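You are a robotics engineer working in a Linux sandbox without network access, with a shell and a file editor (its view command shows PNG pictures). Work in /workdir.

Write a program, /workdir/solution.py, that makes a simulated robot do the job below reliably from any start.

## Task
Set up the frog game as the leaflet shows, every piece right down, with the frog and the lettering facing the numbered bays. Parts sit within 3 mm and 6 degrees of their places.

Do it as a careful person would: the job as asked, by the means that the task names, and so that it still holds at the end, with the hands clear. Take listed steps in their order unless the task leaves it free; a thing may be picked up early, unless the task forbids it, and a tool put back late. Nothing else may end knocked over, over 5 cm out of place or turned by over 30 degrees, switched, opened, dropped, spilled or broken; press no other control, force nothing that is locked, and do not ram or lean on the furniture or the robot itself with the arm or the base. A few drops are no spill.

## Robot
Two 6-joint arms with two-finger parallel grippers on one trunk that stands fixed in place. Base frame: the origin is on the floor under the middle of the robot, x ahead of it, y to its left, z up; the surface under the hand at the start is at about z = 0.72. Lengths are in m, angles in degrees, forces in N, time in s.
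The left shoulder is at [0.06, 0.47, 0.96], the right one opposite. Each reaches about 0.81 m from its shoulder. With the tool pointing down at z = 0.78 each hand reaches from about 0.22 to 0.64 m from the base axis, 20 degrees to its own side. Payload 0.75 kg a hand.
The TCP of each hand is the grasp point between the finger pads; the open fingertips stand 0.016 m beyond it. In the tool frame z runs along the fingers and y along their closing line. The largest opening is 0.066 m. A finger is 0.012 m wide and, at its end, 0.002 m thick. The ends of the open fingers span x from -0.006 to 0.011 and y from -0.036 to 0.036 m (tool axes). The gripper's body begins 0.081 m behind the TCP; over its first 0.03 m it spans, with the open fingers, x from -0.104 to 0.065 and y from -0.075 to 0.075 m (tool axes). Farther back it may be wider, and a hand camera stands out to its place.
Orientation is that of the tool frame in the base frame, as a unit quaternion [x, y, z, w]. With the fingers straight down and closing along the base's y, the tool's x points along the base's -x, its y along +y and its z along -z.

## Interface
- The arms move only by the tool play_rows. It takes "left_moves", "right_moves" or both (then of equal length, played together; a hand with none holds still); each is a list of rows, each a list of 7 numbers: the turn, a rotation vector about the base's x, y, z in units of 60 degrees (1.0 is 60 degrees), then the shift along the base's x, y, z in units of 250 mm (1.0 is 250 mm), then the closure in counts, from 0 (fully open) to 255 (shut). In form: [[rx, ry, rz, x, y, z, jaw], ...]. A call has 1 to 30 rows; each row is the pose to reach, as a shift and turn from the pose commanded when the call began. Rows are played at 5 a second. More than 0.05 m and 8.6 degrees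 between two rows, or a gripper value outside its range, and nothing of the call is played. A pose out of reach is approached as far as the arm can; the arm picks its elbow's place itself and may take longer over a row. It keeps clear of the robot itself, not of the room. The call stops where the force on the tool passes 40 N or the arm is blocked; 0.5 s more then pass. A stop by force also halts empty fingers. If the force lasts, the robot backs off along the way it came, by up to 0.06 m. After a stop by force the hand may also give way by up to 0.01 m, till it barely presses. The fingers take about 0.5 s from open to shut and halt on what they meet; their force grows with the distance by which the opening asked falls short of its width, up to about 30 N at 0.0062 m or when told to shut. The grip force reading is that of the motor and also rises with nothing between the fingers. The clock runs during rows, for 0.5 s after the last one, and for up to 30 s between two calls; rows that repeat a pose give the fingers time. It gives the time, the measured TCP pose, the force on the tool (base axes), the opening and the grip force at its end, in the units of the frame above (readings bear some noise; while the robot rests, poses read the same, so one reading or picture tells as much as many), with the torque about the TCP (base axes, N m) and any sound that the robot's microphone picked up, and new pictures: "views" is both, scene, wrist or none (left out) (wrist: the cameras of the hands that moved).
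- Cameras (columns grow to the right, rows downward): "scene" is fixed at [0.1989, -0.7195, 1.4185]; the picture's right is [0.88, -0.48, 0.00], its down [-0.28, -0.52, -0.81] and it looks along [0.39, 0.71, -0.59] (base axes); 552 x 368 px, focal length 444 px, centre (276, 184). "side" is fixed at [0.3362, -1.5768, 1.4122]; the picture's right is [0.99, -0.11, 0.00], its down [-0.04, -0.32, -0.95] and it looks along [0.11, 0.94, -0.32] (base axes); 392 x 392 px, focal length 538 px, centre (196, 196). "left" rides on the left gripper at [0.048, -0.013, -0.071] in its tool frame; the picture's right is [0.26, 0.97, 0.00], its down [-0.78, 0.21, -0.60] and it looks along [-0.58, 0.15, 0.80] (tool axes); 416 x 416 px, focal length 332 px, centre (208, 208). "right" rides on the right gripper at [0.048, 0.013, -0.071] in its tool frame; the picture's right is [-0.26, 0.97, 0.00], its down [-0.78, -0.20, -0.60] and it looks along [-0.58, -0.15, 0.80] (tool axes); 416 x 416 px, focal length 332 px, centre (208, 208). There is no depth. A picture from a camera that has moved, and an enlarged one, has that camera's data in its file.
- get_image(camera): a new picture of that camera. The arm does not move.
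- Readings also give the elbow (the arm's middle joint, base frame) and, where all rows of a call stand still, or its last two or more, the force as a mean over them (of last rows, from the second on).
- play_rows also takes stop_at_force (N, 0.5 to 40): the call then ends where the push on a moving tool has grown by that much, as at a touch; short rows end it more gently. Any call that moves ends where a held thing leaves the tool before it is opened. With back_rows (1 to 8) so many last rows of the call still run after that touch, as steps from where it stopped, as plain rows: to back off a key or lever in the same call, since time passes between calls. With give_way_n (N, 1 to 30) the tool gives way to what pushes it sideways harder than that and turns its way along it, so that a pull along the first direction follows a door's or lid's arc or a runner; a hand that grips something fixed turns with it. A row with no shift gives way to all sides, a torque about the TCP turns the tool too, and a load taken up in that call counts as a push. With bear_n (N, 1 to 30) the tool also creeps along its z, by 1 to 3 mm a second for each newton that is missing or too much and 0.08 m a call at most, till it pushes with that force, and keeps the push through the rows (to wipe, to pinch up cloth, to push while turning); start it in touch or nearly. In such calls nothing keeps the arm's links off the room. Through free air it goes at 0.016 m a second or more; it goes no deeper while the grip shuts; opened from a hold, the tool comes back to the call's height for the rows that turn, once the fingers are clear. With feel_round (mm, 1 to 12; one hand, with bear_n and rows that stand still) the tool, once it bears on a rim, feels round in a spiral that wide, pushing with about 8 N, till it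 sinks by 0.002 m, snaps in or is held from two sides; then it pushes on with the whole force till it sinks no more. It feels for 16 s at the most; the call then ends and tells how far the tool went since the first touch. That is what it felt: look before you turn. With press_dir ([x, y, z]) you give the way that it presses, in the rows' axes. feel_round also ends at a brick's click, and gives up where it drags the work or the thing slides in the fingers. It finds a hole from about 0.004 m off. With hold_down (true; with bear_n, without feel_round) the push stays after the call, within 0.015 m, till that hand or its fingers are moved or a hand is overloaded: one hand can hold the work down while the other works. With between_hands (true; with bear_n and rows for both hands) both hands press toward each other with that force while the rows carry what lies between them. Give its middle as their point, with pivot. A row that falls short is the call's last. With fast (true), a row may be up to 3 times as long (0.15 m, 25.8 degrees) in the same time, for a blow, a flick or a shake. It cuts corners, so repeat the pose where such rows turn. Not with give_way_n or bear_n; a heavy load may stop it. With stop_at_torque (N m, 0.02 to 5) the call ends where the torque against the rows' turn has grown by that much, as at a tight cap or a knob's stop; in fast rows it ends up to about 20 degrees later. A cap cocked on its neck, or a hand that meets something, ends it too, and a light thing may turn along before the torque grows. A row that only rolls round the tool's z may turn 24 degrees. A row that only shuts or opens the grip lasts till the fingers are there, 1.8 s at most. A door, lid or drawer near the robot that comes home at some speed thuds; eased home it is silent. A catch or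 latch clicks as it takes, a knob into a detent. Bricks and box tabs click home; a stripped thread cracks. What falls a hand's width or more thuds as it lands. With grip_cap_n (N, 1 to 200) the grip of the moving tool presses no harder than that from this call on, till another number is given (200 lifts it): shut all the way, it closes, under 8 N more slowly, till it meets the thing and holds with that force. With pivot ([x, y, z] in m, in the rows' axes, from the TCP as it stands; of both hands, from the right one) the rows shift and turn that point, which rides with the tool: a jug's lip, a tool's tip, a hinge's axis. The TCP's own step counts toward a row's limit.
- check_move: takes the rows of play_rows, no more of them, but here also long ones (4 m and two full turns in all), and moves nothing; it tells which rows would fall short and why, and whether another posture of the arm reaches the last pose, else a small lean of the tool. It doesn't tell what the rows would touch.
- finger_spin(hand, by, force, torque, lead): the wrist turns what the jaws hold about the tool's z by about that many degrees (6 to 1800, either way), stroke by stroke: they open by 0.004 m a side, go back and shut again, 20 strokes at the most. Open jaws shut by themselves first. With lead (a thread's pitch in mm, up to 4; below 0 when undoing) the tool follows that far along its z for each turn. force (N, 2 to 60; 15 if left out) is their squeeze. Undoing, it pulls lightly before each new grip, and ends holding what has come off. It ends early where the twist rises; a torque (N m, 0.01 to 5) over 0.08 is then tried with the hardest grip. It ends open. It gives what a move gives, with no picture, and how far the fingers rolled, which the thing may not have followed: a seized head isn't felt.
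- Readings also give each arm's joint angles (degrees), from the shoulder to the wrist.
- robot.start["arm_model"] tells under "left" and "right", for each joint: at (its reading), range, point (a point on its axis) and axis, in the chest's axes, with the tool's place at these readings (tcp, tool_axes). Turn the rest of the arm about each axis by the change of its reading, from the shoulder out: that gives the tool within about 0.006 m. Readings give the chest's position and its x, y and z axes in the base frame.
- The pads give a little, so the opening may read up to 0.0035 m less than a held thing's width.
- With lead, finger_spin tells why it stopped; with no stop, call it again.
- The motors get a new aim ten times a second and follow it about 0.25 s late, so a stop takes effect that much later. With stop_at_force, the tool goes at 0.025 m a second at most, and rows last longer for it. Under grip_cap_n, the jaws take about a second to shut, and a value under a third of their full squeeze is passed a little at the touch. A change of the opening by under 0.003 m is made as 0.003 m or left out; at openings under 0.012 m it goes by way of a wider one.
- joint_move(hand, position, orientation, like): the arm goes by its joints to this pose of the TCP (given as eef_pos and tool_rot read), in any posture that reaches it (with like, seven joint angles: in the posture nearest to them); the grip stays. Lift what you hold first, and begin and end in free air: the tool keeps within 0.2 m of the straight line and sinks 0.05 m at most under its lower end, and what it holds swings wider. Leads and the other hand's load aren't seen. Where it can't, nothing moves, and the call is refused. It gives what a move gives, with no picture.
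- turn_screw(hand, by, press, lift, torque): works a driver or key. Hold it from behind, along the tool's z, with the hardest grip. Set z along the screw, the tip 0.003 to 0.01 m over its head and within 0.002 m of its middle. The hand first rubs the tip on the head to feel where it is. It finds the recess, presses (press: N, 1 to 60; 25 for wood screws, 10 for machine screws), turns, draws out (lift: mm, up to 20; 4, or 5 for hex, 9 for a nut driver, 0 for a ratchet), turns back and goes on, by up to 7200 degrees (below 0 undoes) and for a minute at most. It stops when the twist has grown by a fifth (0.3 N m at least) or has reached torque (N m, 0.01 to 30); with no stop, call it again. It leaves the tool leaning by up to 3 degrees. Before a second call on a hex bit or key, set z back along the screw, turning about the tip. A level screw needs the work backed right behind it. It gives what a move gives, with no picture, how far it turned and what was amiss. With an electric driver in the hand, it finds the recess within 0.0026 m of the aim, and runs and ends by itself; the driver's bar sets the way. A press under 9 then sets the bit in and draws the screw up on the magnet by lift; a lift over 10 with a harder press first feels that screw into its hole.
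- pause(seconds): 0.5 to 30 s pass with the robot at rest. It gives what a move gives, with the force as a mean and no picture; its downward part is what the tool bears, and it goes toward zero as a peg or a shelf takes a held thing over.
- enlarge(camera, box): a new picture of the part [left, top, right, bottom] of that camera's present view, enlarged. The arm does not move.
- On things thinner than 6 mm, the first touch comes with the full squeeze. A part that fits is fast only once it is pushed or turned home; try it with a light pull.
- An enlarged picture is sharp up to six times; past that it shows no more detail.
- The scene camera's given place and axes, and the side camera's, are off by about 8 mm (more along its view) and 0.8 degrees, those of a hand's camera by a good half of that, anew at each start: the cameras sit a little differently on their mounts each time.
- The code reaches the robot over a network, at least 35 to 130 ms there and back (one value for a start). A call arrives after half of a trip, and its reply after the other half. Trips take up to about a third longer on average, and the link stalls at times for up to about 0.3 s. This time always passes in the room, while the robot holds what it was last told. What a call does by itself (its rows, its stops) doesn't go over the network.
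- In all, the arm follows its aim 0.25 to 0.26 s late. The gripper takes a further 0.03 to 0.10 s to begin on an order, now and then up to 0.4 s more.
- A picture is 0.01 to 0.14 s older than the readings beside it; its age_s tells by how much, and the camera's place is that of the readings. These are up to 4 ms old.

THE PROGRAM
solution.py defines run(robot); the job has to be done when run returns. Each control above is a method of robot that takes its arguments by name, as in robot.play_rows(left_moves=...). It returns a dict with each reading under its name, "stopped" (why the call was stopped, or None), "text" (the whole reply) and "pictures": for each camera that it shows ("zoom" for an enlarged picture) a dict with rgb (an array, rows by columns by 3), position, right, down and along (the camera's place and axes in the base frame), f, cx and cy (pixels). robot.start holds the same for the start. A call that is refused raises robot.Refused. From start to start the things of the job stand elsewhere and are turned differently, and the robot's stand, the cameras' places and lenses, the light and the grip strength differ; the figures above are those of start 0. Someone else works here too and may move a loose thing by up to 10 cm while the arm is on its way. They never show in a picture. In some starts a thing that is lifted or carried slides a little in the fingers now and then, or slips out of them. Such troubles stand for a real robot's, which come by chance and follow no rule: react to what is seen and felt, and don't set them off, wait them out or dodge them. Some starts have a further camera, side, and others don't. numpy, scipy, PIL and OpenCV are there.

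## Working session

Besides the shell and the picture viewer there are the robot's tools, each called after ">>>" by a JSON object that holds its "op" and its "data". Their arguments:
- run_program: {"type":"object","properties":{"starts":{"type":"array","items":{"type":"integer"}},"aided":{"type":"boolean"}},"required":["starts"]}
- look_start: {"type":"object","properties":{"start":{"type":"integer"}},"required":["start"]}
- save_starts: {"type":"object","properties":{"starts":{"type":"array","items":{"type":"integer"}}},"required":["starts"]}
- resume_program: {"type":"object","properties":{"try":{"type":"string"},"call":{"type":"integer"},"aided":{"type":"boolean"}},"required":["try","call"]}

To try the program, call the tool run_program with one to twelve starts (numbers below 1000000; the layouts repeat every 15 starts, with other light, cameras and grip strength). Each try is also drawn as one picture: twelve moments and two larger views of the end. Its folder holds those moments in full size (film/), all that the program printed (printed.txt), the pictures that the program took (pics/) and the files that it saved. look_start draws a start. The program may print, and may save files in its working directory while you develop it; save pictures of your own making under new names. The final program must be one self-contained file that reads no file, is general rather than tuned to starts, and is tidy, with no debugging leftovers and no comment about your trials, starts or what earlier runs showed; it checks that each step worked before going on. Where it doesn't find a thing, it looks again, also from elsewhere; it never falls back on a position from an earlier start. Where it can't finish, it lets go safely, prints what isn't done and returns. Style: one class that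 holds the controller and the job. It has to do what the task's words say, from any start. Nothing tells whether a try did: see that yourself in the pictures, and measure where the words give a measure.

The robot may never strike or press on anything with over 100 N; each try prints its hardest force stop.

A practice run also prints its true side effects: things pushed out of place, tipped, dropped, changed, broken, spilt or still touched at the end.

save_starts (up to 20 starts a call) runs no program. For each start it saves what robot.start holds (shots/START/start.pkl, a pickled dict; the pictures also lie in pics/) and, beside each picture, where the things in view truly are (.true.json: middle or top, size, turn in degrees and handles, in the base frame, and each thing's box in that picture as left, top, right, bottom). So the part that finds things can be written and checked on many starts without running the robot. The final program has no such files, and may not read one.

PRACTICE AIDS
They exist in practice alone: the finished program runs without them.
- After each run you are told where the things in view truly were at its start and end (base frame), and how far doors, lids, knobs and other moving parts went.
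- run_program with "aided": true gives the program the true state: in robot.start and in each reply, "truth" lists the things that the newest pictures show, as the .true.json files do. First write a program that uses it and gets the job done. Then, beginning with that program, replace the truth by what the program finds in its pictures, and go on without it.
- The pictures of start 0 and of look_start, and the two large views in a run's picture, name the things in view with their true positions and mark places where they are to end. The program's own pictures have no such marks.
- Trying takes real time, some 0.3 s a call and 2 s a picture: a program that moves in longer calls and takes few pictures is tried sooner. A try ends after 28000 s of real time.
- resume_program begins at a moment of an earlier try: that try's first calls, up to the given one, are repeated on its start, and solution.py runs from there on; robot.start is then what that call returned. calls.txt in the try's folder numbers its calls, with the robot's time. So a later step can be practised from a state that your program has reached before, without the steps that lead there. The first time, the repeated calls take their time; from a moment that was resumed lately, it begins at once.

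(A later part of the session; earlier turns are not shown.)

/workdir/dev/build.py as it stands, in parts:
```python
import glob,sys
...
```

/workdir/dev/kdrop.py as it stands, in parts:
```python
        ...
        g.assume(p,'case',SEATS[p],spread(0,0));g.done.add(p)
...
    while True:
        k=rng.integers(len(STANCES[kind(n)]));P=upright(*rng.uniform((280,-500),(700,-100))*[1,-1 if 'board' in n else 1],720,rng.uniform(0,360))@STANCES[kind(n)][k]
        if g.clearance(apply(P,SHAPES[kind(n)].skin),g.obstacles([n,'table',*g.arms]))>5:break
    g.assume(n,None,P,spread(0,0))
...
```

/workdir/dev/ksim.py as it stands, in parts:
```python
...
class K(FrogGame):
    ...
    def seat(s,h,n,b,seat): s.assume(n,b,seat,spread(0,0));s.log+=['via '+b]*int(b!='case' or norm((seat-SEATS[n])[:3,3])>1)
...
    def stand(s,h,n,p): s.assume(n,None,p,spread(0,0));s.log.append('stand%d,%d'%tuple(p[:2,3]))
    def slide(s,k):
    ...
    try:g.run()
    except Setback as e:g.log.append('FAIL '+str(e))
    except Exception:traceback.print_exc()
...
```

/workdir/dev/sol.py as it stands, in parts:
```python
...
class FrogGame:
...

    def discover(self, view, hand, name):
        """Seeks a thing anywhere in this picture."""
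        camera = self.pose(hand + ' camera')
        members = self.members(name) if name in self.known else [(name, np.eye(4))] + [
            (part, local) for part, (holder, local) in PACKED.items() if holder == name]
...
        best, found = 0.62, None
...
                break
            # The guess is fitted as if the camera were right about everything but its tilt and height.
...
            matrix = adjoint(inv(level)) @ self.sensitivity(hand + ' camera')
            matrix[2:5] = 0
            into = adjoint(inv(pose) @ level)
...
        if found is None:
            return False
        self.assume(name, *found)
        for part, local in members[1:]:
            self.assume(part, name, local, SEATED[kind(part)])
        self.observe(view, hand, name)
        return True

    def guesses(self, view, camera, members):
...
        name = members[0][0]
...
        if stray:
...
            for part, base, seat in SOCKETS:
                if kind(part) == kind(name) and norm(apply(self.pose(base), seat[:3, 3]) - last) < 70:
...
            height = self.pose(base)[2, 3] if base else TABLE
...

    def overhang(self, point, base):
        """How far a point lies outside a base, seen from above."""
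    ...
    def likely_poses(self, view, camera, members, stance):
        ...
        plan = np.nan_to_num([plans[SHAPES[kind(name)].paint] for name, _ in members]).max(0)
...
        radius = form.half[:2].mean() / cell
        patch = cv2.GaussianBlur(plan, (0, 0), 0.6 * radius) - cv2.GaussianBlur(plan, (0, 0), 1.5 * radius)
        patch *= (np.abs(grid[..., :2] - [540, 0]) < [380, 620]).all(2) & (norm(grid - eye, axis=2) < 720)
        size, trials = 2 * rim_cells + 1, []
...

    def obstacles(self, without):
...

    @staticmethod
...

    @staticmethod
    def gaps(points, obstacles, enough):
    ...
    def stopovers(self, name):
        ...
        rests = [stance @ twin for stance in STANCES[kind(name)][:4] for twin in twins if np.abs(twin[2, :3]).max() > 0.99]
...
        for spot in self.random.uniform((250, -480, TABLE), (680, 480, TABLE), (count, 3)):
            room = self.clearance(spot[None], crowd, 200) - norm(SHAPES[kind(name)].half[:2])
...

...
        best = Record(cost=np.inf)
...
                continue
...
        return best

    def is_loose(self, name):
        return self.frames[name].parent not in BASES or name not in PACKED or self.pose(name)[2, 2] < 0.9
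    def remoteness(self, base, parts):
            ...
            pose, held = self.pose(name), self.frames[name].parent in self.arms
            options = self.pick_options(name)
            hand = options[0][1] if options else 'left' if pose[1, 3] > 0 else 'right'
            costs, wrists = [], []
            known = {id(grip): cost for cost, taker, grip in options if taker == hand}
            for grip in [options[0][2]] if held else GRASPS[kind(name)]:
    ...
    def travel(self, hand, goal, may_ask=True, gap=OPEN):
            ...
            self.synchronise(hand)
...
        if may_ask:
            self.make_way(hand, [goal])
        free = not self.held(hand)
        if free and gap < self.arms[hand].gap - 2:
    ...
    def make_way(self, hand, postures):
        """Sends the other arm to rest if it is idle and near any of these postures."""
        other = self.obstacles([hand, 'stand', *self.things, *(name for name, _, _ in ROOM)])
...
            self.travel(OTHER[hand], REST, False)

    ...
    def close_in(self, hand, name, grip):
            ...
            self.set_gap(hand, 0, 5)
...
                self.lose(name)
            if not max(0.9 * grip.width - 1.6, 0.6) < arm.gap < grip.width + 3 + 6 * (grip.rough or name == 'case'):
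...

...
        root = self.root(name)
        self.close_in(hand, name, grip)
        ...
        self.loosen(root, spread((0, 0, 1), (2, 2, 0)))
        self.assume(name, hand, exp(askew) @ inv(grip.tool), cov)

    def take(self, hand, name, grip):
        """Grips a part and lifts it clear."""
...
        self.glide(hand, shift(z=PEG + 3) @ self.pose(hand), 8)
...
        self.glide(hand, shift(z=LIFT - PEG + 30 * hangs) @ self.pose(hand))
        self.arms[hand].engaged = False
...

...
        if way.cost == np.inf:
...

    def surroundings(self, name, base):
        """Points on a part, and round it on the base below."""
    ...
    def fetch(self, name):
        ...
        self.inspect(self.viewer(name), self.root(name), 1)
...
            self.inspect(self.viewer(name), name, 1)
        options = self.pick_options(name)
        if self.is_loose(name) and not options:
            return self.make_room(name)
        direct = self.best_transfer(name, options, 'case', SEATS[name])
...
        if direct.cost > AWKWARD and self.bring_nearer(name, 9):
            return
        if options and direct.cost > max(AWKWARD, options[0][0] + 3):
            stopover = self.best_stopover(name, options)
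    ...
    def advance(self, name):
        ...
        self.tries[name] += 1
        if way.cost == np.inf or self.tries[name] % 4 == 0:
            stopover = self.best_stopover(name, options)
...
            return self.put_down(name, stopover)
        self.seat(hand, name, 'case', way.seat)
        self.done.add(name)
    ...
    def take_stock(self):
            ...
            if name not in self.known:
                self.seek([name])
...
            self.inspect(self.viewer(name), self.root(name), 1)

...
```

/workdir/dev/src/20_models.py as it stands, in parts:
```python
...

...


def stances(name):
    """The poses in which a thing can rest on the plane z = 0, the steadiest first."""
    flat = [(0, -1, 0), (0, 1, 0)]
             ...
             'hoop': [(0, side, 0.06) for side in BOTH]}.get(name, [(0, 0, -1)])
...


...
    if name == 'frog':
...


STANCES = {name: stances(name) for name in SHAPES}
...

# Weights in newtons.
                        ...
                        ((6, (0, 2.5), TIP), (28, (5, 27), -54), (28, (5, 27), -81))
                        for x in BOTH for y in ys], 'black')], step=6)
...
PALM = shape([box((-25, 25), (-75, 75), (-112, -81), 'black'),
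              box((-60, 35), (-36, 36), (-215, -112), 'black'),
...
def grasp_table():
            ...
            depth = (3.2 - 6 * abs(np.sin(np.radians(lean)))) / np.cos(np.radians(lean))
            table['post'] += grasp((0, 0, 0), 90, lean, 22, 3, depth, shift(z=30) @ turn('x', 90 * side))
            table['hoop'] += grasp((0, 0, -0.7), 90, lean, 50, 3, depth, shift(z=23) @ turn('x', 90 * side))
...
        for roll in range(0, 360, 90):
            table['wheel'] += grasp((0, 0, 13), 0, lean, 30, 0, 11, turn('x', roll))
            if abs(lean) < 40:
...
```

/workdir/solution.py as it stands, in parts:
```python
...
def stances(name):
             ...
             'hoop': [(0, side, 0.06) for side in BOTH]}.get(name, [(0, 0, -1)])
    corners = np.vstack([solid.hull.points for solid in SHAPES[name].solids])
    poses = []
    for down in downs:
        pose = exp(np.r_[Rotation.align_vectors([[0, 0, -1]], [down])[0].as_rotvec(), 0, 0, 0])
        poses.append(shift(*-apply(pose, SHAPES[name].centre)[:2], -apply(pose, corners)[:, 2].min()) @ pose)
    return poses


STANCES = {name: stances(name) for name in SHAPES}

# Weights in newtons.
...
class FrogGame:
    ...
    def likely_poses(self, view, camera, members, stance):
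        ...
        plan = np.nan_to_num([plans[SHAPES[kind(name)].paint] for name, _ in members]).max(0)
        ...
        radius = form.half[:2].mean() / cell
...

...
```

```bash
cd /workdir && export OMP_NUM_THREADS=1; cat > tmp/e.py <<'EOF'
import sys; sys.path.insert(0,'dev')
from ed import *
sub('20','''def stances(name):
''','''def resting(name, rotation):
    """The pose of a thing that is turned so, centred over the origin and touching z = 0."""
    form = SHAPES[name]
    lowest = min(apply(rotation, solid.hull.points)[:, 2].min() for solid in form.solids)
    return shift(*-apply(rotation, form.centre)[:2], -lowest) @ rotation


def stances(name):
''','''    corners = np.vstack([solid.hull.points for solid in SHAPES[name].solids])
    poses = []
    for down in downs:
        pose = exp(np.r_[Rotation.align_vectors([[0, 0, -1]], [down])[0].as_rotvec(), 0, 0, 0])
        poses.append(shift(*-apply(pose, SHAPES[name].centre)[:2], -apply(pose, corners)[:, 2].min()) @ pose)
    return poses


STANCES = {name: stances(name) for name in SHAPES}
''','''    turns = [Rotation.align_vectors([[0, 0, -1]], [down])[0].as_rotvec() for down in downs]
    return [resting(name, exp(np.r_[rotation, 0, 0, 0])) for rotation in turns]


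def leanings(name):
    """Poses near which a fallen part may be, if it leans on something."""
    if name == 'frog':
        return STANCES[name]
    tilts = [np.eye(4)] + [turn(axis, 30 * side) for axis, side in product('xy', BOTH)]
    return [resting(name, tilt @ stance) for stance, tilt in product([*STANCES[name], np.eye(4)], tilts)]


STANCES = {name: stances(name) for name in SHAPES}
LEANINGS = {name: leanings(name) for name in SHAPES}
''','''                        for x in BOTH for y in ys], 'black')], step=6)
''','''                        for x in BOTH for y in ys], 'black')], step=6)
# The fingertips may come right down on what a part lies on.
FINGER.skin[:, 2] = np.minimum(FINGER.skin[:, 2], TIP - 6)
''','''        for roll in range(0, 360, 90):
''','''            for (name, x, width), end in product((('back', 70, 28), ('side', 45, 24)), BOTH if side * lean > 0 else ()):
                table[name] += grasp((0, 0, 0), 90, lean, width, 3, depth, shift(x * end, 0, -9) @ turn('x', 90 * side), True)
        for roll in range(0, 360, 90):
''')
method('discover','''
    def discover(self, view, hand, name):
        """Seeks a thing anywhere in this picture."""
        camera = self.pose(hand + ' camera')
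        members = self.members(name) if name in self.known else [(name, np.eye(4))] + [
            (part, local) for part, (holder, local) in PACKED.items() if holder == name]
        form, others = SHAPES[kind(name)], self.obstacles([name, *self.arms])
        best, found = 0.62, None
        for parent, pose, sway, odds in self.guesses(view, camera, members):
            if best > 0.95 * odds:
                break
            # The guess is fitted as if the camera were right about everything but its tilt and height.
            level = shift(*apply(pose, form.centre))
            matrix = adjoint(inv(level)) @ self.sensitivity(hand + ' camera')
            matrix[2:5] = 0
            into = adjoint(inv(pose) @ level)
            own, both = (into @ cov @ into.T for cov in (sway, sway + matrix @ self.cov @ matrix.T))
            fit = self.align(view, camera, pose, members, both)
            pose = pose @ exp(own @ np.linalg.solve(both, fit.twist))
            merit = odds * fit.score * min(1, fit.share / 0.6, fit.count / 30)
            if merit > best and (name in BASES or abs(self.clearance(apply(pose, form.skin), others)) < 12):
                best, found = merit, (parent, inv(self.pose(parent)) @ pose, own + into @ spread(0, (20, 20, 0)) @ into.T)
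        if found is None:
            return False
        self.assume(name, *found)
        for part, local in members[1:]:
            self.assume(part, name, local, SEATED[kind(part)])
        self.observe(view, hand, name)
        return True
''')
method('guesses','''
    def guesses(self, view, camera, members):
        """What a thing may rest on, its pose there, how uncertain that is and how likely."""
        name = members[0][0]
        last, size = self.pose(name)[:3, 3], SHAPES[kind(name)].half.max()
        supports, stray = [None], last.any() and name in SEATS
        if stray:
            supports += [base for base in BASES if self.overhang(last, base) < 30 + size]
            for part, base, seat in SOCKETS:
                if kind(part) == kind(name) and norm(apply(self.pose(base), seat[:3, 3]) - last) < 70:
                    yield base, shift(z=3) @ self.pose(base) @ seat, spread(3, (1.5, 1.5, 4)), 1
        standing = spread((0.05, 0.05, 5), (8, 8, 5 if name == 'frog' else 0.2))
        ways = [(stance, standing if stance[2, 2] > 0.99 else spread((3, 3, 5), (8, 8, 1)), 1)
                for stance in STANCES[kind(name)][:None if stray else 1]]
        ways += [(stance, spread((10, 10, 6), (8, 8, size / 10)), 0.93) for stance in LEANINGS[kind(name)] if stray]
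        for (stance, sway, odds), base in product(ways, supports):
            height = self.pose(base)[2, 3] if base else TABLE
            poses = [pose for pose in self.likely_poses(view, camera, members, shift(z=height) @ stance)
                     if not base or self.overhang(apply(pose, SHAPES[kind(name)].centre), base) < 10]
            for pose in poses[:5 if sway is standing else 3]:
                yield base, pose, sway, odds
''')
sub('45',"""        plan[plan > 0.1] *= cast(self.scene([name for name, _ in members]), camera[:3, 3], grid[plan > 0.1])[1] == ''
""","""        lit, eye = plan > 0.1, camera[:3, 3]
        depth, _, behind = cast(self.scene([name for name, _ in members]), eye, grid[lit])
        plan[lit] *= (depth > norm(grid[lit] - eye, axis=1)) & ~np.isin(behind, ALIKE[form.paint])
""","norm(grid - camera[:3, 3], axis=2) < 720","norm(grid - eye, axis=2) < 720")
sub('80',"""                self.seek([name])
            self.inspect""","""                self.seek([name])
                self.inspect(self.viewer(name), name, 3)
            self.inspect""","""        options = self.pick_options(name)
        if self.is_loose(name) and not options:
            return self.make_room(name)
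""","""        if self.is_loose(name) and self.root(name) != name:
            self.inspect(self.viewer(name), name, 1)
        options = self.pick_options(name)
        if self.is_loose(name) and not options:
            return self.make_room(name)
""","""        if direct.cost > AWKWARD and self.bring_nearer(name, 9):
            return
""","""        if direct.cost == np.inf and 'board' in name and self.is_loose(name):
            _, hand, grip = min(options, key=lambda option: option[0] + 5 * option[2].rough)
            return self.take(hand, name, grip)
        if direct.cost > AWKWARD and self.bring_nearer(name, 9):
            return
""","""        if way.cost == np.inf or self.tries[name] % 4 == 0:
            return self.put_down(name, self.best_stopover(name, options))
""","""        if way.cost == np.inf or self.tries[name] % 4 == 0:
            stopover = self.best_stopover(name, options)
            if stopover.cost == np.inf and 'board' in name:
                return self.hand_over(hand, name, self.best_handover(hand, name))
            return self.put_down(name, stopover)
""")
method('obstacles','''
    def obstacles(self, without):
        """Boxes round all but the named things."""
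        room = [(pose, np.array(half), [], 0) for name, pose, half in ROOM if name not in without]
        return room + self.boxes(self.scene(without))

    @staticmethod
    def boxes(scene):
        """A box round each thing, with those of its solids inside; the robot gets a wider berth."""
        return [(pose @ shift(*form.centre), form.half,
                 [(inv(pose @ solid.frame), solid.half, solid.bevels) for solid in form.solids],
                 BERTH.get(name, 0)) for name, pose, form in scene]
''')
sub('50',"""(2000 * self.is_loose(name), 3)):""","""(count, 3)):""","""        for spot in self.random.uniform((250""","""        count = 2000 if self.is_loose(name) and 'board' not in name else 0
        for spot in self.random.uniform((250""","""    def is_loose(self""",'''    def best_handover(self, giver, name):
        """A posture in which to hold a board out, and the grasp with which the other hand takes it."""
        taker, crowd = OTHER[giver], self.obstacles([name, *self.arms])
        onward = [(min(self.best_transfer(name, [(grip.cost, taker, grip)], 'case', SEATS[name]).cost,
                       20 + abs(grip.cost - 4)), grip) for grip in GRASPS[kind(name)] if not grip.rough]
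        best = Record(cost=np.inf)
        for spot in self.random.uniform((280, -100, 1000), (430, 100, 1100), (4000, 3)):
            pose = shift(*spot) @ exp(self.random.normal(size=6) * [2, 2, 2, 0, 0, 0])
            tool = pose @ inv(self.frames[name].local)
            effort = self.strain(giver, [tool, tool @ shift(z=-STANDOFF)])
            if effort == np.inf:
                continue
            joints = self.reach(giver, tool)
            skin = np.vstack([self.arm_points(giver, joints), apply(pose, SHAPES[kind(name)].skin)])
            obstacles = crowd + self.boxes(self.arm_parts(giver, joints, self.arms[giver].grip.opening))
            for cost, grip in onward if self.clearance(skin, crowd) > 25 else ():
                if effort + cost < best.cost:
                    cost += effort + self.grasp_cost(taker, grip, pose, obstacles)
                    best = min(best, Record(cost=cost, joints=joints, grip=grip), key=lambda way: way.cost)
        return best

    def is_loose(self''')
sub('70',"""    def surroundings(self""",'''    def hand_over(self, giver, name, way):
        """Passes the held part to the other hand."""
        if way.cost == np.inf:
            raise Setback(f'the other hand cannot take the {name}')
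        self.travel(OTHER[giver], REST, False)
        self.travel(giver, way.joints)
        self.check_hold(giver, name)
        self.clasp(OTHER[giver], name, way.grip)
        self.let_go(giver)
        self.arms[OTHER[giver]].engaged = False
        self.travel(giver, REST, False)
        self.tries[name] = 0

    def surroundings(self''','''    def take(self, hand, name, grip):
        """Grips a part and lifts it clear."""
        root''','''    def clasp(self, hand, name, grip):
        """Grips a part, which from then on rides with the hand."""
        root''','''        self.assume(name, hand, exp(askew) @ inv(grip.tool), cov)
''','''        self.assume(name, hand, exp(askew) @ inv(grip.tool), cov)

    def take(self, hand, name, grip):
        """Grips a part and lifts it clear."""
        self.clasp(hand, name, grip)
''',"""            if arm.gap < grip.width / 4 and name in self.pending():
""","""            if arm.gap < grip.width / 4 and name in self.pending() and name != self.held(OTHER[hand]):
""","""        # A frog that lay on its side may come to hang from its jaw.
        hangs = name == 'frog' and abs(self.pose(name)[2, 0]) > 0.8
""","""        # What lay on its side may swing down in a rough grasp.
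        hangs = (grip.rough or name == 'frog') and abs(self.pose(name)[2, 2]) < 0.6
""")
sub('60',"""        if may_ask:
            self.make_way(hand, [goal])
""","""        may_ask = may_ask and not self.held(OTHER[hand])
        if may_ask:
            self.make_way(hand, [goal])
""","""        if any(self.clearance(self.arm_points(hand, joints), other) < 35 for joints in postures):
""","""        near = any(self.clearance(self.arm_points(hand, joints), other) < 35 for joints in postures)
        if near and not self.held(OTHER[hand]):
""","Sends the other arm to rest if it is near","Sends the other arm to rest if it is idle and near")
EOF
python3 tmp/e.py; cat > tmp/e2.py <<'EOF'
s=open('dev/ksim.py').read()
s=s.replace("    def stand(s","    def hand_over(s,h,n,w):\n        if w.cost==np.inf: raise Setback('no handover')\n        s.log.append('HO%.0f'%w.cost);s.take(OTHER[h],n,w.grip);s.tries[n]=0\n    def stand(s")
open('dev/ksim.py','w').write(s)
s=open('dev/kdrop.py').read()
s=s.replace("rng.uniform((280,-450),(700,-50))","rng.uniform((280,-500),(700,-100))*[1,-1 if 'board' in n else 1]").replace("    while True:","    if 'board' in n:g.assume('case',None,upright(370,0,782,rng.uniform(0,360)),spread(0,0))\n    while True:").replace("g.log.append('FAIL')","g.log.append('FAIL '+str(e))")
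open('dev/kdrop.py','w').write(s)
EOF
python3 tmp/e2.py; timeout 280 python3 dev/kdrop.py 'back board' 8 0 | cut -c1-200;  timeout 280 python3 dev/kdrop.py 'side board 1' 8 0 | cut -c1-200
```

```text
1 [249. 473.] False FAIL no grasp takes the back board to its seat 0
1 [246. 475.] False FAIL no grasp takes the back board to its seat 0
0 [444. 346.] True l:back(3r) HO0 r:back(0) 2
1 [338. 510.] True l:back(3r) HO20 r:back(4) HO5 l:back(5) 5
0 [373. 235.] True l:back(3r) HO0 r:back(0) 2
0 [419. 216.] True l:back(3r) HO20 r:back(4) HO5 l:back(5) 5
0 [449. 357.] True l:back(3r) HO9 r:back(7) 2
1 [272. 436.] True l:back(4r) HO0 r:back(0) 1
1 [265. 480.] False FAIL no grasp takes the side board 1 to its seat 0
1 [595. 477.] True l:side 1(3r) HO1 r:side 1(0) 2
0 [400. 365.] True l:side 1(3r) HO0 r:side 1(0) 2
0 [498. 176.] True l:side 1(3r) HO0 r:side 1(0) 2
1 [445. 281.] True l:side 1(3r) HO0 r:side 1(0) 2
1 [504. 177.] True l:side 1(3r) HO0 r:side 1(0) 2
0 [431. 450.] True l:side 1(3r) HO0 r:side 1(0) 2
0 [459. 434.] True l:side 1(3r) HO20 r:side 1(4) HO3 l:side 1(3) 4
```

```bash
cd /workdir && export OMP_NUM_THREADS=1; cat > tmp/e.py <<'EOF'
import sys; sys.path.insert(0,'dev')
from ed import *
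sub('20',"""            table['post'] += grasp((0, 0, 0), 90, lean, 22, 3, depth, shift(z=30) @ turn('x', 90 * side))
            table['hoop'] += grasp((0, 0, -0.7), 90, lean, 50, 3, depth, shift(z=23) @ turn('x', 90 * side))
            for (name, x, width), end in product((('back', 70, 28), ('side', 45, 24)), BOTH if side * lean > 0 else ()):
                table[name] += grasp((0, 0, 0), 90, lean, width, 3, depth, shift(x * end, 0, -9) @ turn('x', 90 * side), True)
""","""            flat = turn('x', 90 * side)
            table['post'] += grasp((0, 30 * side, 0), 90, lean, 22, 3, depth, flat)
            table['hoop'] += grasp((0, 23 * side, -0.7), 90, lean, 50, 3, depth, flat)
            table['side'] += grasp((-73, 22 * side, 0), 10 * side, lean, 45, 7, depth, flat, True)
            for end in BOTH if side * lean >= 0 else ():
                y = -side * (9 if lean else 11)
                table['back'] += grasp((70 * end, y, 0), 90, lean, 28, 3 if lean else 5, depth, flat, True)
                table['side'] += grasp((45 * end, y, 0), 90, lean, 24, 3 if lean else 5, depth, flat, True)
""")
EOF
python3 tmp/e.py; cat > dev/x6.py <<'EOF'
# injects one drop for each part named in DROP
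DROP=['back board','side board 1','side board 2']
_X=Record(left={},rng=None)
_play=FrogGame.play
def _dropping(g,hand,commands,**o):
    n=g.held(hand)
    if n in _X.left:
        k=_X.left[n];commands=list(commands)
        if k<len(commands):
            del _X.left[n];a=g.arms[hand];_play(g,hand,commands[:k+1]);dbg('INJECT',n,_P(g.pose(n)))
            a.jaw=float(max(0,255*(1-(a.gap+7)/OPEN)));_play(g,hand,[a.command]*2)
            a.jaw=255.;_play(g,hand,[a.command]*3)
            if a.gap>1.5: _X.left[n]=8;return _dropping(g,hand,commands[k:])
            for e in g.arms.values(): e.in_step=False
            return False
        _X.left[n]-=len(commands)
    return _play(g,hand,commands,**o)
FrogGame.play=_dropping
def experiment(g):
    rng=np.random.default_rng(int(g.robot.start['pictures']['left']['rgb'].sum()))
    _X.left={n:int(rng.integers(24,48)) for n in DROP}
    g.persist(g.survey,2);g.order=[n for n in g.order if n in DROP or n in globals().get('ALSO',())]
    g.tidy_up=g.review=None
    def go():
        n=g.pending()[0]
        for _ in range(10):
            if n not in g.done: g.advance(n)
    while g.pending():
        n=g.pending()[0];g.persist(go,5,g.take_stock)
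        if n not in g.done:
            print('FAILED',n);g.order.remove(n);g.persist(g.clear_hands,2)
EOF
python3 dev/build.py dev/debug.py dev/x6.py; timeout 280 python3 dev/kdrop.py 'side board 1' 3 0 | cut -c1-200
```

```text
1 [265. 480.] True l:side 1(8r) HO20 r:side 1(4) HO21 l:side 1(3) via rack l:side 1(0) 6
1 [595. 477.] True l:side 1(3r) HO1 r:side 1(0) 2
0 [400. 365.] True l:side 1(3r) HO0 r:side 1(0) 2
```

>>> {"op": "run_program", "data": {"starts": [230,239,228,237], "aided": true}}

```text
start 230: the program ran to its end; ended at 1276 s after 504 calls; force stops 0; side effects: frog side2 on the floor; frog side1 was dropped, not set down; frog side2 was dropped, not set down; frog back was dropped, not set down; picture: runs/036_start230/film.png
truly, at the start (base frame, m): frog game case middle [0.373, -0.011, 0.751], turned 14.0 degrees; back board middle [0.678, 0.289, 0.795], turned -73.0 degrees; side board middle [0.625, 0.273, 0.778], turned -73.0 degrees; side board middle [0.572, 0.258, 0.778], turned -73.0 degrees; brass hoop middle [0.432, -0.296, 0.763], turned -127.0 degrees; mill post middle [0.51, -0.325, 0.758], turned -127.0 degrees; brass hoop middle [0.377, -0.367, 0.763], turned -127.0 degrees; mill post middle [0.48, -0.364, 0.758], turned -127.0 degrees; mill wheel middle [0.677, -0.196, 0.735], turned -158.0 degrees; iron frog middle [0.65, -0.399, 0.765], turned -64.0 degrees; fittings block middle [0.44, -0.359, 0.731], turned -127.0 degrees; board rack middle [0.625, 0.273, 0.731], turned -73.0 degrees
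truly, at the end (base frame, m): frog game case middle [0.354, 0.185, 0.751], turned -19.0 degrees; back board middle [0.388, 0.282, 0.834], turned -19.0 degrees; side board middle [0.477, 0.157, 0.817], turned 71.0 degrees; side board middle [0.676, 0.656, 0.004], turned -4.0 degrees; brass hoop middle [0.432, -0.296, 0.763], turned -127.0 degrees; mill post middle [0.51, -0.325, 0.758], turned -127.0 degrees; brass hoop middle [0.377, -0.367, 0.763], turned -127.0 degrees; mill post middle [0.48, -0.364, 0.758], turned -127.0 degrees; mill wheel middle [0.677, -0.196, 0.735], turned -158.0 degrees; iron frog middle [0.65, -0.399, 0.765], turned -64.0 degrees; fittings block middle [0.44, -0.359, 0.731], turned -127.0 degrees
Setback: the left arm was stopped
Setback: the left arm was stopped
Setback: the left arm was stopped
Setback: cannot find: side board 1
Setback: cannot find: side board 1
Setback: cannot find: side board 1
Setback: cannot find: side board 1
FAILED side board 1
calls 504 pics 189 cpu 242

start 239: the program ran to its end; ended at 682 s after 281 calls; force stops 0; side effects: none; picture: runs/036_start239/film.png
truly, at the start (base frame, m): frog game case middle [0.508, 0.064, 0.751], turned -98.0 degrees; back board middle [0.483, 0.376, 0.795], turned -118.0 degrees; side board middle [0.434, 0.402, 0.778], turned -118.0 degrees; side board middle [0.386, 0.428, 0.778], turned -118.0 degrees; brass hoop middle [0.378, -0.167, 0.763], turned -95.0 degrees; mill post middle [0.46, -0.149, 0.758], turned -95.0 degrees; brass hoop middle [0.37, -0.257, 0.763], turned -95.0 degrees; mill post middle [0.456, -0.199, 0.758], turned -95.0 degrees; mill wheel middle [0.559, -0.203, 0.735], turned -158.0 degrees; iron frog middle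 [0.563, -0.374, 0.765], turned 172.0 degrees; fittings block middle [0.419, -0.216, 0.731], turned -95.0 degrees
truly, at the end (base frame, m): frog game case middle [0.342, 0.112, 0.751], turned -98.0 degrees; back board middle [0.444, 0.099, 0.834], turned 83.0 degrees; side board middle [0.34, -0.013, 0.817], turned -8.0 degrees; side board middle [0.372, 0.234, 0.817], turned -8.0 degrees; brass hoop middle [0.378, -0.167, 0.763], turned -95.0 degrees; mill post middle [0.46, -0.149, 0.758], turned -95.0 degrees; brass hoop middle [0.37, -0.257, 0.763], turned -95.0 degrees; mill post middle [0.456, -0.199, 0.758], turned -95.0 degrees; mill wheel middle [0.559, -0.203, 0.735], turned -158.0 degrees; iron frog middle [0.563, -0.374, 0.765], turned 172.0 degrees; board rack middle [0.434, 0.403, 0.731], turned -118.0 degrees
Setback: the left arm was stopped
Setback: the left arm was stopped
Setback: the left arm was stopped
calls 281 pics 89 cpu 53

start 228: the program ran to its end; ended at 1055 s after 408 calls; force stops 0; side effects: frog back was dropped, not set down; frog side1 was dropped, not set down; frog side2 was dropped, not set down; picture: runs/036_start228/film.png
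truly, at the start (base frame, m): frog game case middle [0.553, 0.032, 0.751], turned 6.0 degrees; back board middle [0.504, 0.311, 0.795], turned -93.0 degrees; side board middle [0.449, 0.314, 0.778], turned -93.0 degrees; side board middle [0.394, 0.318, 0.778], turned -93.0 degrees; brass hoop middle [0.465, -0.19, 0.763], turned -121.0 degrees; mill post middle [0.547, -0.21, 0.758], turned -121.0 degrees; brass hoop middle [0.419, -0.267, 0.763], turned -121.0 degrees; mill post middle [0.521, -0.253, 0.758], turned -121.0 degrees; mill wheel middle [0.673, -0.159, 0.735], turned -85.0 degrees; iron frog middle [0.746, -0.279, 0.765], turned -151.0 degrees; fittings block middle [0.481, -0.252, 0.731], turned -121.0 degrees; board rack middle [0.449, 0.314, 0.731], turned -93.0 degrees
truly, at the end (base frame, m): frog game case middle [0.391, 0.084, 0.751], turned 2.0 degrees; back board middle [0.387, 0.188, 0.834], turned -178.0 degrees; side board middle [0.515, 0.103, 0.817], turned 92.0 degrees; side board middle [0.265, 0.093, 0.817], turned 92.0 degrees; brass hoop middle [0.465, -0.19, 0.763], turned -121.0 degrees; mill post middle [0.547, -0.21, 0.758], turned -121.0 degrees; brass hoop middle [0.419, -0.267, 0.763], turned -121.0 degrees; mill post middle [0.521, -0.253, 0.758], turned -121.0 degrees; mill wheel middle [0.673, -0.159, 0.735], turned -85.0 degrees; iron frog middle [0.746, -0.279, 0.765], turned -151.0 degrees; board rack middle [0.45, 0.314, 0.731], turned -94.0 degrees; fittings block middle [0.481, -0.252, 0.731], turned -121.0 degrees
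Setback: the left arm was stopped
Setback: the left arm was stopped
Setback: the left arm was stopped
calls 408 pics 123 cpu 65

start 237: the program ran to its end; ended at 731 s after 299 calls; force stops 0; side effects: none; picture: runs/036_start237/film.png
truly, at the start (base frame, m): frog game case middle [0.38, 0.058, 0.751], turned -99.0 degrees; back board middle [0.574, 0.37, 0.795], turned -109.0 degrees; side board middle [0.522, 0.387, 0.778], turned -109.0 degrees; side board middle [0.469, 0.405, 0.778], turned -109.0 degrees; brass hoop middle [0.579, -0.245, 0.763], turned -82.0 degrees; mill post middle [0.655, -0.209, 0.758], turned -82.0 degrees; brass hoop middle [0.591, -0.334, 0.763], turned -82.0 degrees; mill post middle [0.662, -0.259, 0.758], turned -82.0 degrees; mill wheel middle [0.458, -0.198, 0.735], turned -78.0 degrees; iron frog middle [0.319, -0.173, 0.765], turned 168.0 degrees
truly, at the end (base frame, m): frog game case middle [0.38, 0.058, 0.751], turned -99.0 degrees; back board middle [0.482, 0.042, 0.834], turned -99.0 degrees; side board middle [0.374, -0.068, 0.817], turned -9.0 degrees; side board middle [0.412, 0.179, 0.817], turned -9.0 degrees; brass hoop middle [0.579, -0.245, 0.763], turned -82.0 degrees; mill post middle [0.655, -0.209, 0.758], turned -82.0 degrees; brass hoop middle [0.591, -0.334, 0.763], turned -82.0 degrees; mill post middle [0.662, -0.259, 0.758], turned -82.0 degrees; mill wheel middle [0.458, -0.198, 0.735], turned -78.0 degrees; iron frog middle [0.319, -0.173, 0.765], turned 168.0 degrees; board rack middle [0.522, 0.387, 0.731], turned -109.0 degrees
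Setback: the left arm was stopped
Setback: the left arm was stopped
Setback: the left arm was stopped
calls 299 pics 93 cpu 54
```

```bash
cd /workdir && ls && wc -l dev/src/*.py && cat dev/x6.py && ls runs 2>/dev/null | tail -5; cat dev/log.sh dev/part.sh
```

```text
dev
keep
mont.py
pics
runs
shots
solution.py
start0
tmp
   250 dev/src/10_geom.py
   327 dev/src/20_models.py
    83 dev/src/25_paint.py
   164 dev/src/30_filter.py
   108 dev/src/40_track.py
   243 dev/src/45_look.py
   255 dev/src/50_plan.py
   198 dev/src/60_move.py
   261 dev/src/70_handle.py
   223 dev/src/80_job.py
  2112 total
# injects one drop for each part named in DROP
DROP=['back board','side board 1','side board 2']
_X=Record(left={},rng=None)
_play=FrogGame.play
def _dropping(g,hand,commands,**o):
    n=g.held(hand)
    if n in _X.left:
        k=_X.left[n];commands=list(commands)
        if k<len(commands):
            del _X.left[n];a=g.arms[hand];_play(g,hand,commands[:k+1]);dbg('INJECT',n,_P(g.pose(n)))
            a.jaw=float(max(0,255*(1-(a.gap+7)/OPEN)));_play(g,hand,[a.command]*2)
            a.jaw=255.;_play(g,hand,[a.command]*3)
            if a.gap>1.5: _X.left[n]=8;return _dropping(g,hand,commands[k:])
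            for e in g.arms.values(): e.in_step=False
            return False
        _X.left[n]-=len(commands)
    return _play(g,hand,commands,**o)
FrogGame.play=_dropping
def experiment(g):
    rng=np.random.default_rng(int(g.robot.start['pictures']['left']['rgb'].sum()))
    _X.left={n:int(rng.integers(24,48)) for n in DROP}
    g.persist(g.survey,2);g.order=[n for n in g.order if n in DROP or n in globals().get('ALSO',())]
    g.tidy_up=g.review=None
    def go():
        n=g.pending()[0]
        for _ in range(10):
            if n not in g.done: g.advance(n)
    while g.pending():
        n=g.pending()[0];g.persist(go,5,g.take_stock)
        if n not in g.done:
            print('FAILED',n);g.order.remove(n);g.persist(g.clear_hands,2)
035_start220
036_start228
036_start230
036_start237
036_start239
#!/bin/bash
# log.sh RUNPREFIX [pattern] [maxlines]
for d in runs/$1*; do echo "== $d"; grep -E "${2:-TAKE|SEAT|STAND|SLID|SETBACK|TRUEMOVE|REPLY|REFUSED|gap [a-z]+ 0|WORKED}" $d/dbg.txt | grep '^\[' | sed -E 's/ +/ /g; s/RuntimeError//' | cut -c1-${W:-170} | head -${3:-14}; done
#!/bin/bash
# part.sh RUN from to [grep -v pattern]
awk -v a=$2 -v b=$3 '{n=substr($1,2)+0; if (n>=a && n<=b) print}' runs/$1/dbg.txt | sed -E 's/ +/ /g' | grep -vE "${4:-XXXX}" | cut -c1-${W:-170}
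```

```bash
cd /workdir && cat dev/src/80_job.py
```

```text
    # ---------------------------------------------------------------------- the job

    def viewer(self, name):
        """The free hand that is nearest to a thing."""
        return min(self.arms, key=lambda hand: (bool(self.held(hand)),
                                                norm(self.pose(name)[:3, 3] - SHOULDER[hand])))

    def withdraw(self):
        for hand in sorted(self.arms, key=lambda hand: not self.route(hand, REST, 30)):
            self.travel(hand, REST, False)

    def survey(self):
        """Finds everything, and calibrates both arms on the holes in the case's deck."""
        self.withdraw()
        self.seek(['case'])
        for hand in ('right', 'left'):
            self.inspect(hand, 'case', 5)
            self.travel(hand, REST, False)
        others = ['block', 'rack', 'frog', 'wheel']
        self.seek(others)
        for name in others:
            self.inspect(self.viewer(name), name, 1)
        if self.overhang(self.pose('frog')[:3, 3], 'block') < 0:
            self.attach('frog', 'block')
        # Of two like parts, the one with the farther seat goes in first.
        self.order.sort(key=lambda name: (list(GRASPS).index(kind(name)), -norm(
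            (self.pose('case') @ SEATS[name])[:3, 3] - SHOULDER[self.viewer(name)])))

    def pending(self):
        return [name for name in self.order if name not in self.done]

    def bring_nearer(self, name, least):
        """Slides the case or the part's holder where that gains enough; tells whether it did."""
        batch = [part for part in self.pending() if ('board' in part) == ('board' in name)]
        strokes = [self.best_stroke('case', self.remoteness('case', batch))]
        holder = self.root(name)
        if holder in ('rack', 'block'):
            riders = [part for part in batch if self.root(part) == holder]
            strokes.append(self.best_stroke(holder, self.remoteness(holder, riders)))
        stroke = max(strokes, key=lambda stroke: stroke.gain)
        if stroke.gain > least:
            self.slide(stroke)
        return stroke.gain > least

    def make_room(self, name):
        """Slides away a base that keeps the hand from a part, or the case from its best place."""
        needs = {}
        if self.pick_options(name):
            measure = self.remoteness('case', [name])
            wanted = {holder: self.best_stroke('case', measure, self.family(holder)) for holder in ('block', 'rack')}
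            holder = max(wanted, key=lambda holder: wanted[holder].gain)
            if wanted[holder].gain:
                needs[holder] = apply(wanted[holder].move @ self.pose('case'), SHAPES['case'].skin)
        else:
            for base in BASES:
                for _, hand, grip in self.pick_options(name, self.family(base))[:base != self.root(name)]:
                    skin = self.arm_points(hand, self.reach(hand, self.pose(name) @ grip.tool), grip.opening)
                    needs[base] = skin[self.gaps(skin, self.obstacles([name, 'table', *self.arms]), 14) < 14]
        for base, points in needs.items():
            def in_the_way(poses):
                gaps = [box_distance(apply(inv(pose), points)[:, :2], SHAPES[base].half[:2]) for pose in poses]
                return norm(np.maximum(30 - np.array(gaps), 0), 4, axis=1) / 5

            stroke = self.best_stroke(base, in_the_way)
            if stroke.gain:
                return self.slide(stroke)
        raise Setback(f'no grasp takes the {name} to its seat')

    def put_down(self, name, way):
        if way.cost == np.inf:
            raise Setback(f'there is no place for the {name}')
        if way.base:
            self.seat(way.hand, name, way.base, way.seat)
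        else:
            self.stand(way.hand, name, way.seat)

    def fetch(self, name):
        """Takes a part, or else does something that makes it easier to take or to seat."""
        self.inspect(self.viewer(name), self.root(name), 1)
        if self.is_loose(name) and self.root(name) != name:
            self.inspect(self.viewer(name), name, 1)
        options = self.pick_options(name)
        if self.is_loose(name) and not options:
            return self.make_room(name)
        direct = self.best_transfer(name, options, 'case', SEATS[name])
        if direct.cost == np.inf and 'board' in name and self.is_loose(name):
            _, hand, grip = min(options, key=lambda option: option[0] + 5 * option[2].rough)
            return self.take(hand, name, grip)
        if direct.cost > AWKWARD and self.bring_nearer(name, 9):
            return
        if options and direct.cost > max(AWKWARD, options[0][0] + 3):
            stopover = self.best_stopover(name, options)
            if stopover.gain > 3 and (stopover.later < AWKWARD or direct.cost == np.inf):
                self.take(stopover.hand, name, stopover.grip)
                return self.put_down(name, stopover)
        if direct.cost < np.inf:
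            self.take(direct.hand, name, direct.grip)
        elif not self.bring_nearer(name, 2):
            self.make_room(name)

    def advance(self, name):
        """Does the next thing that brings a part nearer to its seat."""
        hand = self.frames[name].parent
        if hand not in self.arms:
            return self.fetch(name)
        options = self.pick_options(name)
        way = self.best_transfer(name, options, 'case', SEATS[name])
        self.tries[name] += 1
        if way.cost == np.inf or self.tries[name] % 4 == 0:
            stopover = self.best_stopover(name, options)
            if stopover.cost == np.inf and 'board' in name:
                return self.hand_over(hand, name, self.best_handover(hand, name))
            return self.put_down(name, stopover)
        self.seat(hand, name, 'case', way.seat)
        self.done.add(name)

    def set_up(self):
        while self.pending() and self.moves[self.pending()[0]] < 24:
            self.moves[self.pending()[0]] += 1
            self.advance(self.pending()[0])
        if not self.pending():
            self.persist(self.tidy_up, 4)
            self.back_off()
            self.review()

    def review(self):
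        """Looks the game over from both sides; what has left its seat is to be done again."""
        points = np.vstack([self.landmarks(name)[:5] for name in SEATS])
        sightings = {name: [] for name in SEATS}
        for hand in self.arms:
            self.travel(OTHER[hand], REST, False)
            if self.face(hand, points, (340, 480), (40, 70), ignore=SEATS):
                view = self.picture(hand)
                for name in SEATS if self.observe(view, hand, 'case') else ():
                    sightings[name].append(self.observe(view, hand, name) or self.observe(
                        self.picture(hand, self.landmarks(name)), hand, name))
        for name in SEATS:
            if sightings[name] == [False, False]:
                self.lose(name)
            elif (self.frames[name].local - SEATS[name])[2, 3] > 2.5:
                self.done.remove(name)
        if self.pending():
            raise Setback('out of place: ' + ', '.join(self.pending()))

    def tidy_up(self):
        """Slides what was pulled into reach back to where it stood."""
        for base, home in [*reversed(self.homes.items())] * 2:
            corners = circle(4) * 110

            def astray(poses):
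                return np.array([norm(apply(pose, corners) - apply(home, corners)) / 8 for pose in poses])

            for _ in range(6):
                error = inv(home) @ self.pose(base)
                if norm(error[:2, 3]) < 30 and abs(yaw_of(error)) < 18:
                    break
                self.inspect(self.viewer(base), base, 1)
                stroke = self.best_stroke(base, astray)
                if not stroke.gain:
                    break
                self.slide(stroke)

    def back_off(self):
        """Gets the hands clear of whatever they were at, keeping what they still hold."""
        for hand, arm in self.arms.items():
            name = self.held(hand)
            if name:
                self.relax(hand)
                if arm.gap < arm.grip.width / 4:
                    self.lose(name)
            if arm.engaged and self.held(hand):
                arm.engaged = False
                self.glide(hand, shift(z=LIFT - PEG) @ self.pose(hand), 15)
            elif arm.engaged:
                self.let_go(hand)

    def take_stock(self):
        """Looks anew at the things still needed, and seeks those that are gone."""
        laden = any(self.held(hand) for hand in self.arms)
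        for name in dict.fromkeys(['case', *([] if laden else map(self.root, self.pending()))]):
            if name not in self.known:
                self.seek([name])
                self.inspect(self.viewer(name), name, 3)
            self.inspect(self.viewer(name), self.root(name), 1)

    def persist(self, step, tries, *recovery):
        """Repeats a step till it runs through, recovering in between; tells whether it did."""
        for attempt in range(tries):
            try:
                for action in (self.back_off, *(recovery if attempt else ()), step):
                    action()
                return True
            except (Setback, self.robot.Refused) as trouble:
                print('Setback:', trouble)
        return False

    def put_aside(self):
        for name in filter(None, map(self.held, self.arms)):
            self.put_down(name, self.best_stopover(name, self.pick_options(name)))

    def clear_hands(self):
        """Lowers what is still held on to whatever lies below, lets go and withdraws."""
        for hand in filter(self.held, self.arms):
            name = self.held(hand)
            obstacles = self.obstacles([hand, name])
            skin = np.vstack([self.arm_points(hand, self.joints(hand)), self.landmarks(name)])
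            drop = next(drop for drop in range(0, 900, 3) if self.clearance(skin - [0, 0, drop], obstacles) < 5)
            self.glide(hand, shift(z=-drop) @ self.pose(hand))
            self.attach(name, None)
            self.let_go(hand)
        self.withdraw()

    def run(self):
        if self.persist(self.survey, 4):
            self.persist(self.set_up, 14, self.take_stock)
        if self.pending() and self.persist(self.put_aside, 3):
            self.persist(self.tidy_up, 4)
        self.persist(self.clear_hands, 4)
        print('Not done: ' + ', '.join(self.pending()) if self.pending() else 'The game is set up.')


def run(robot):
    FrogGame(robot).run()
```

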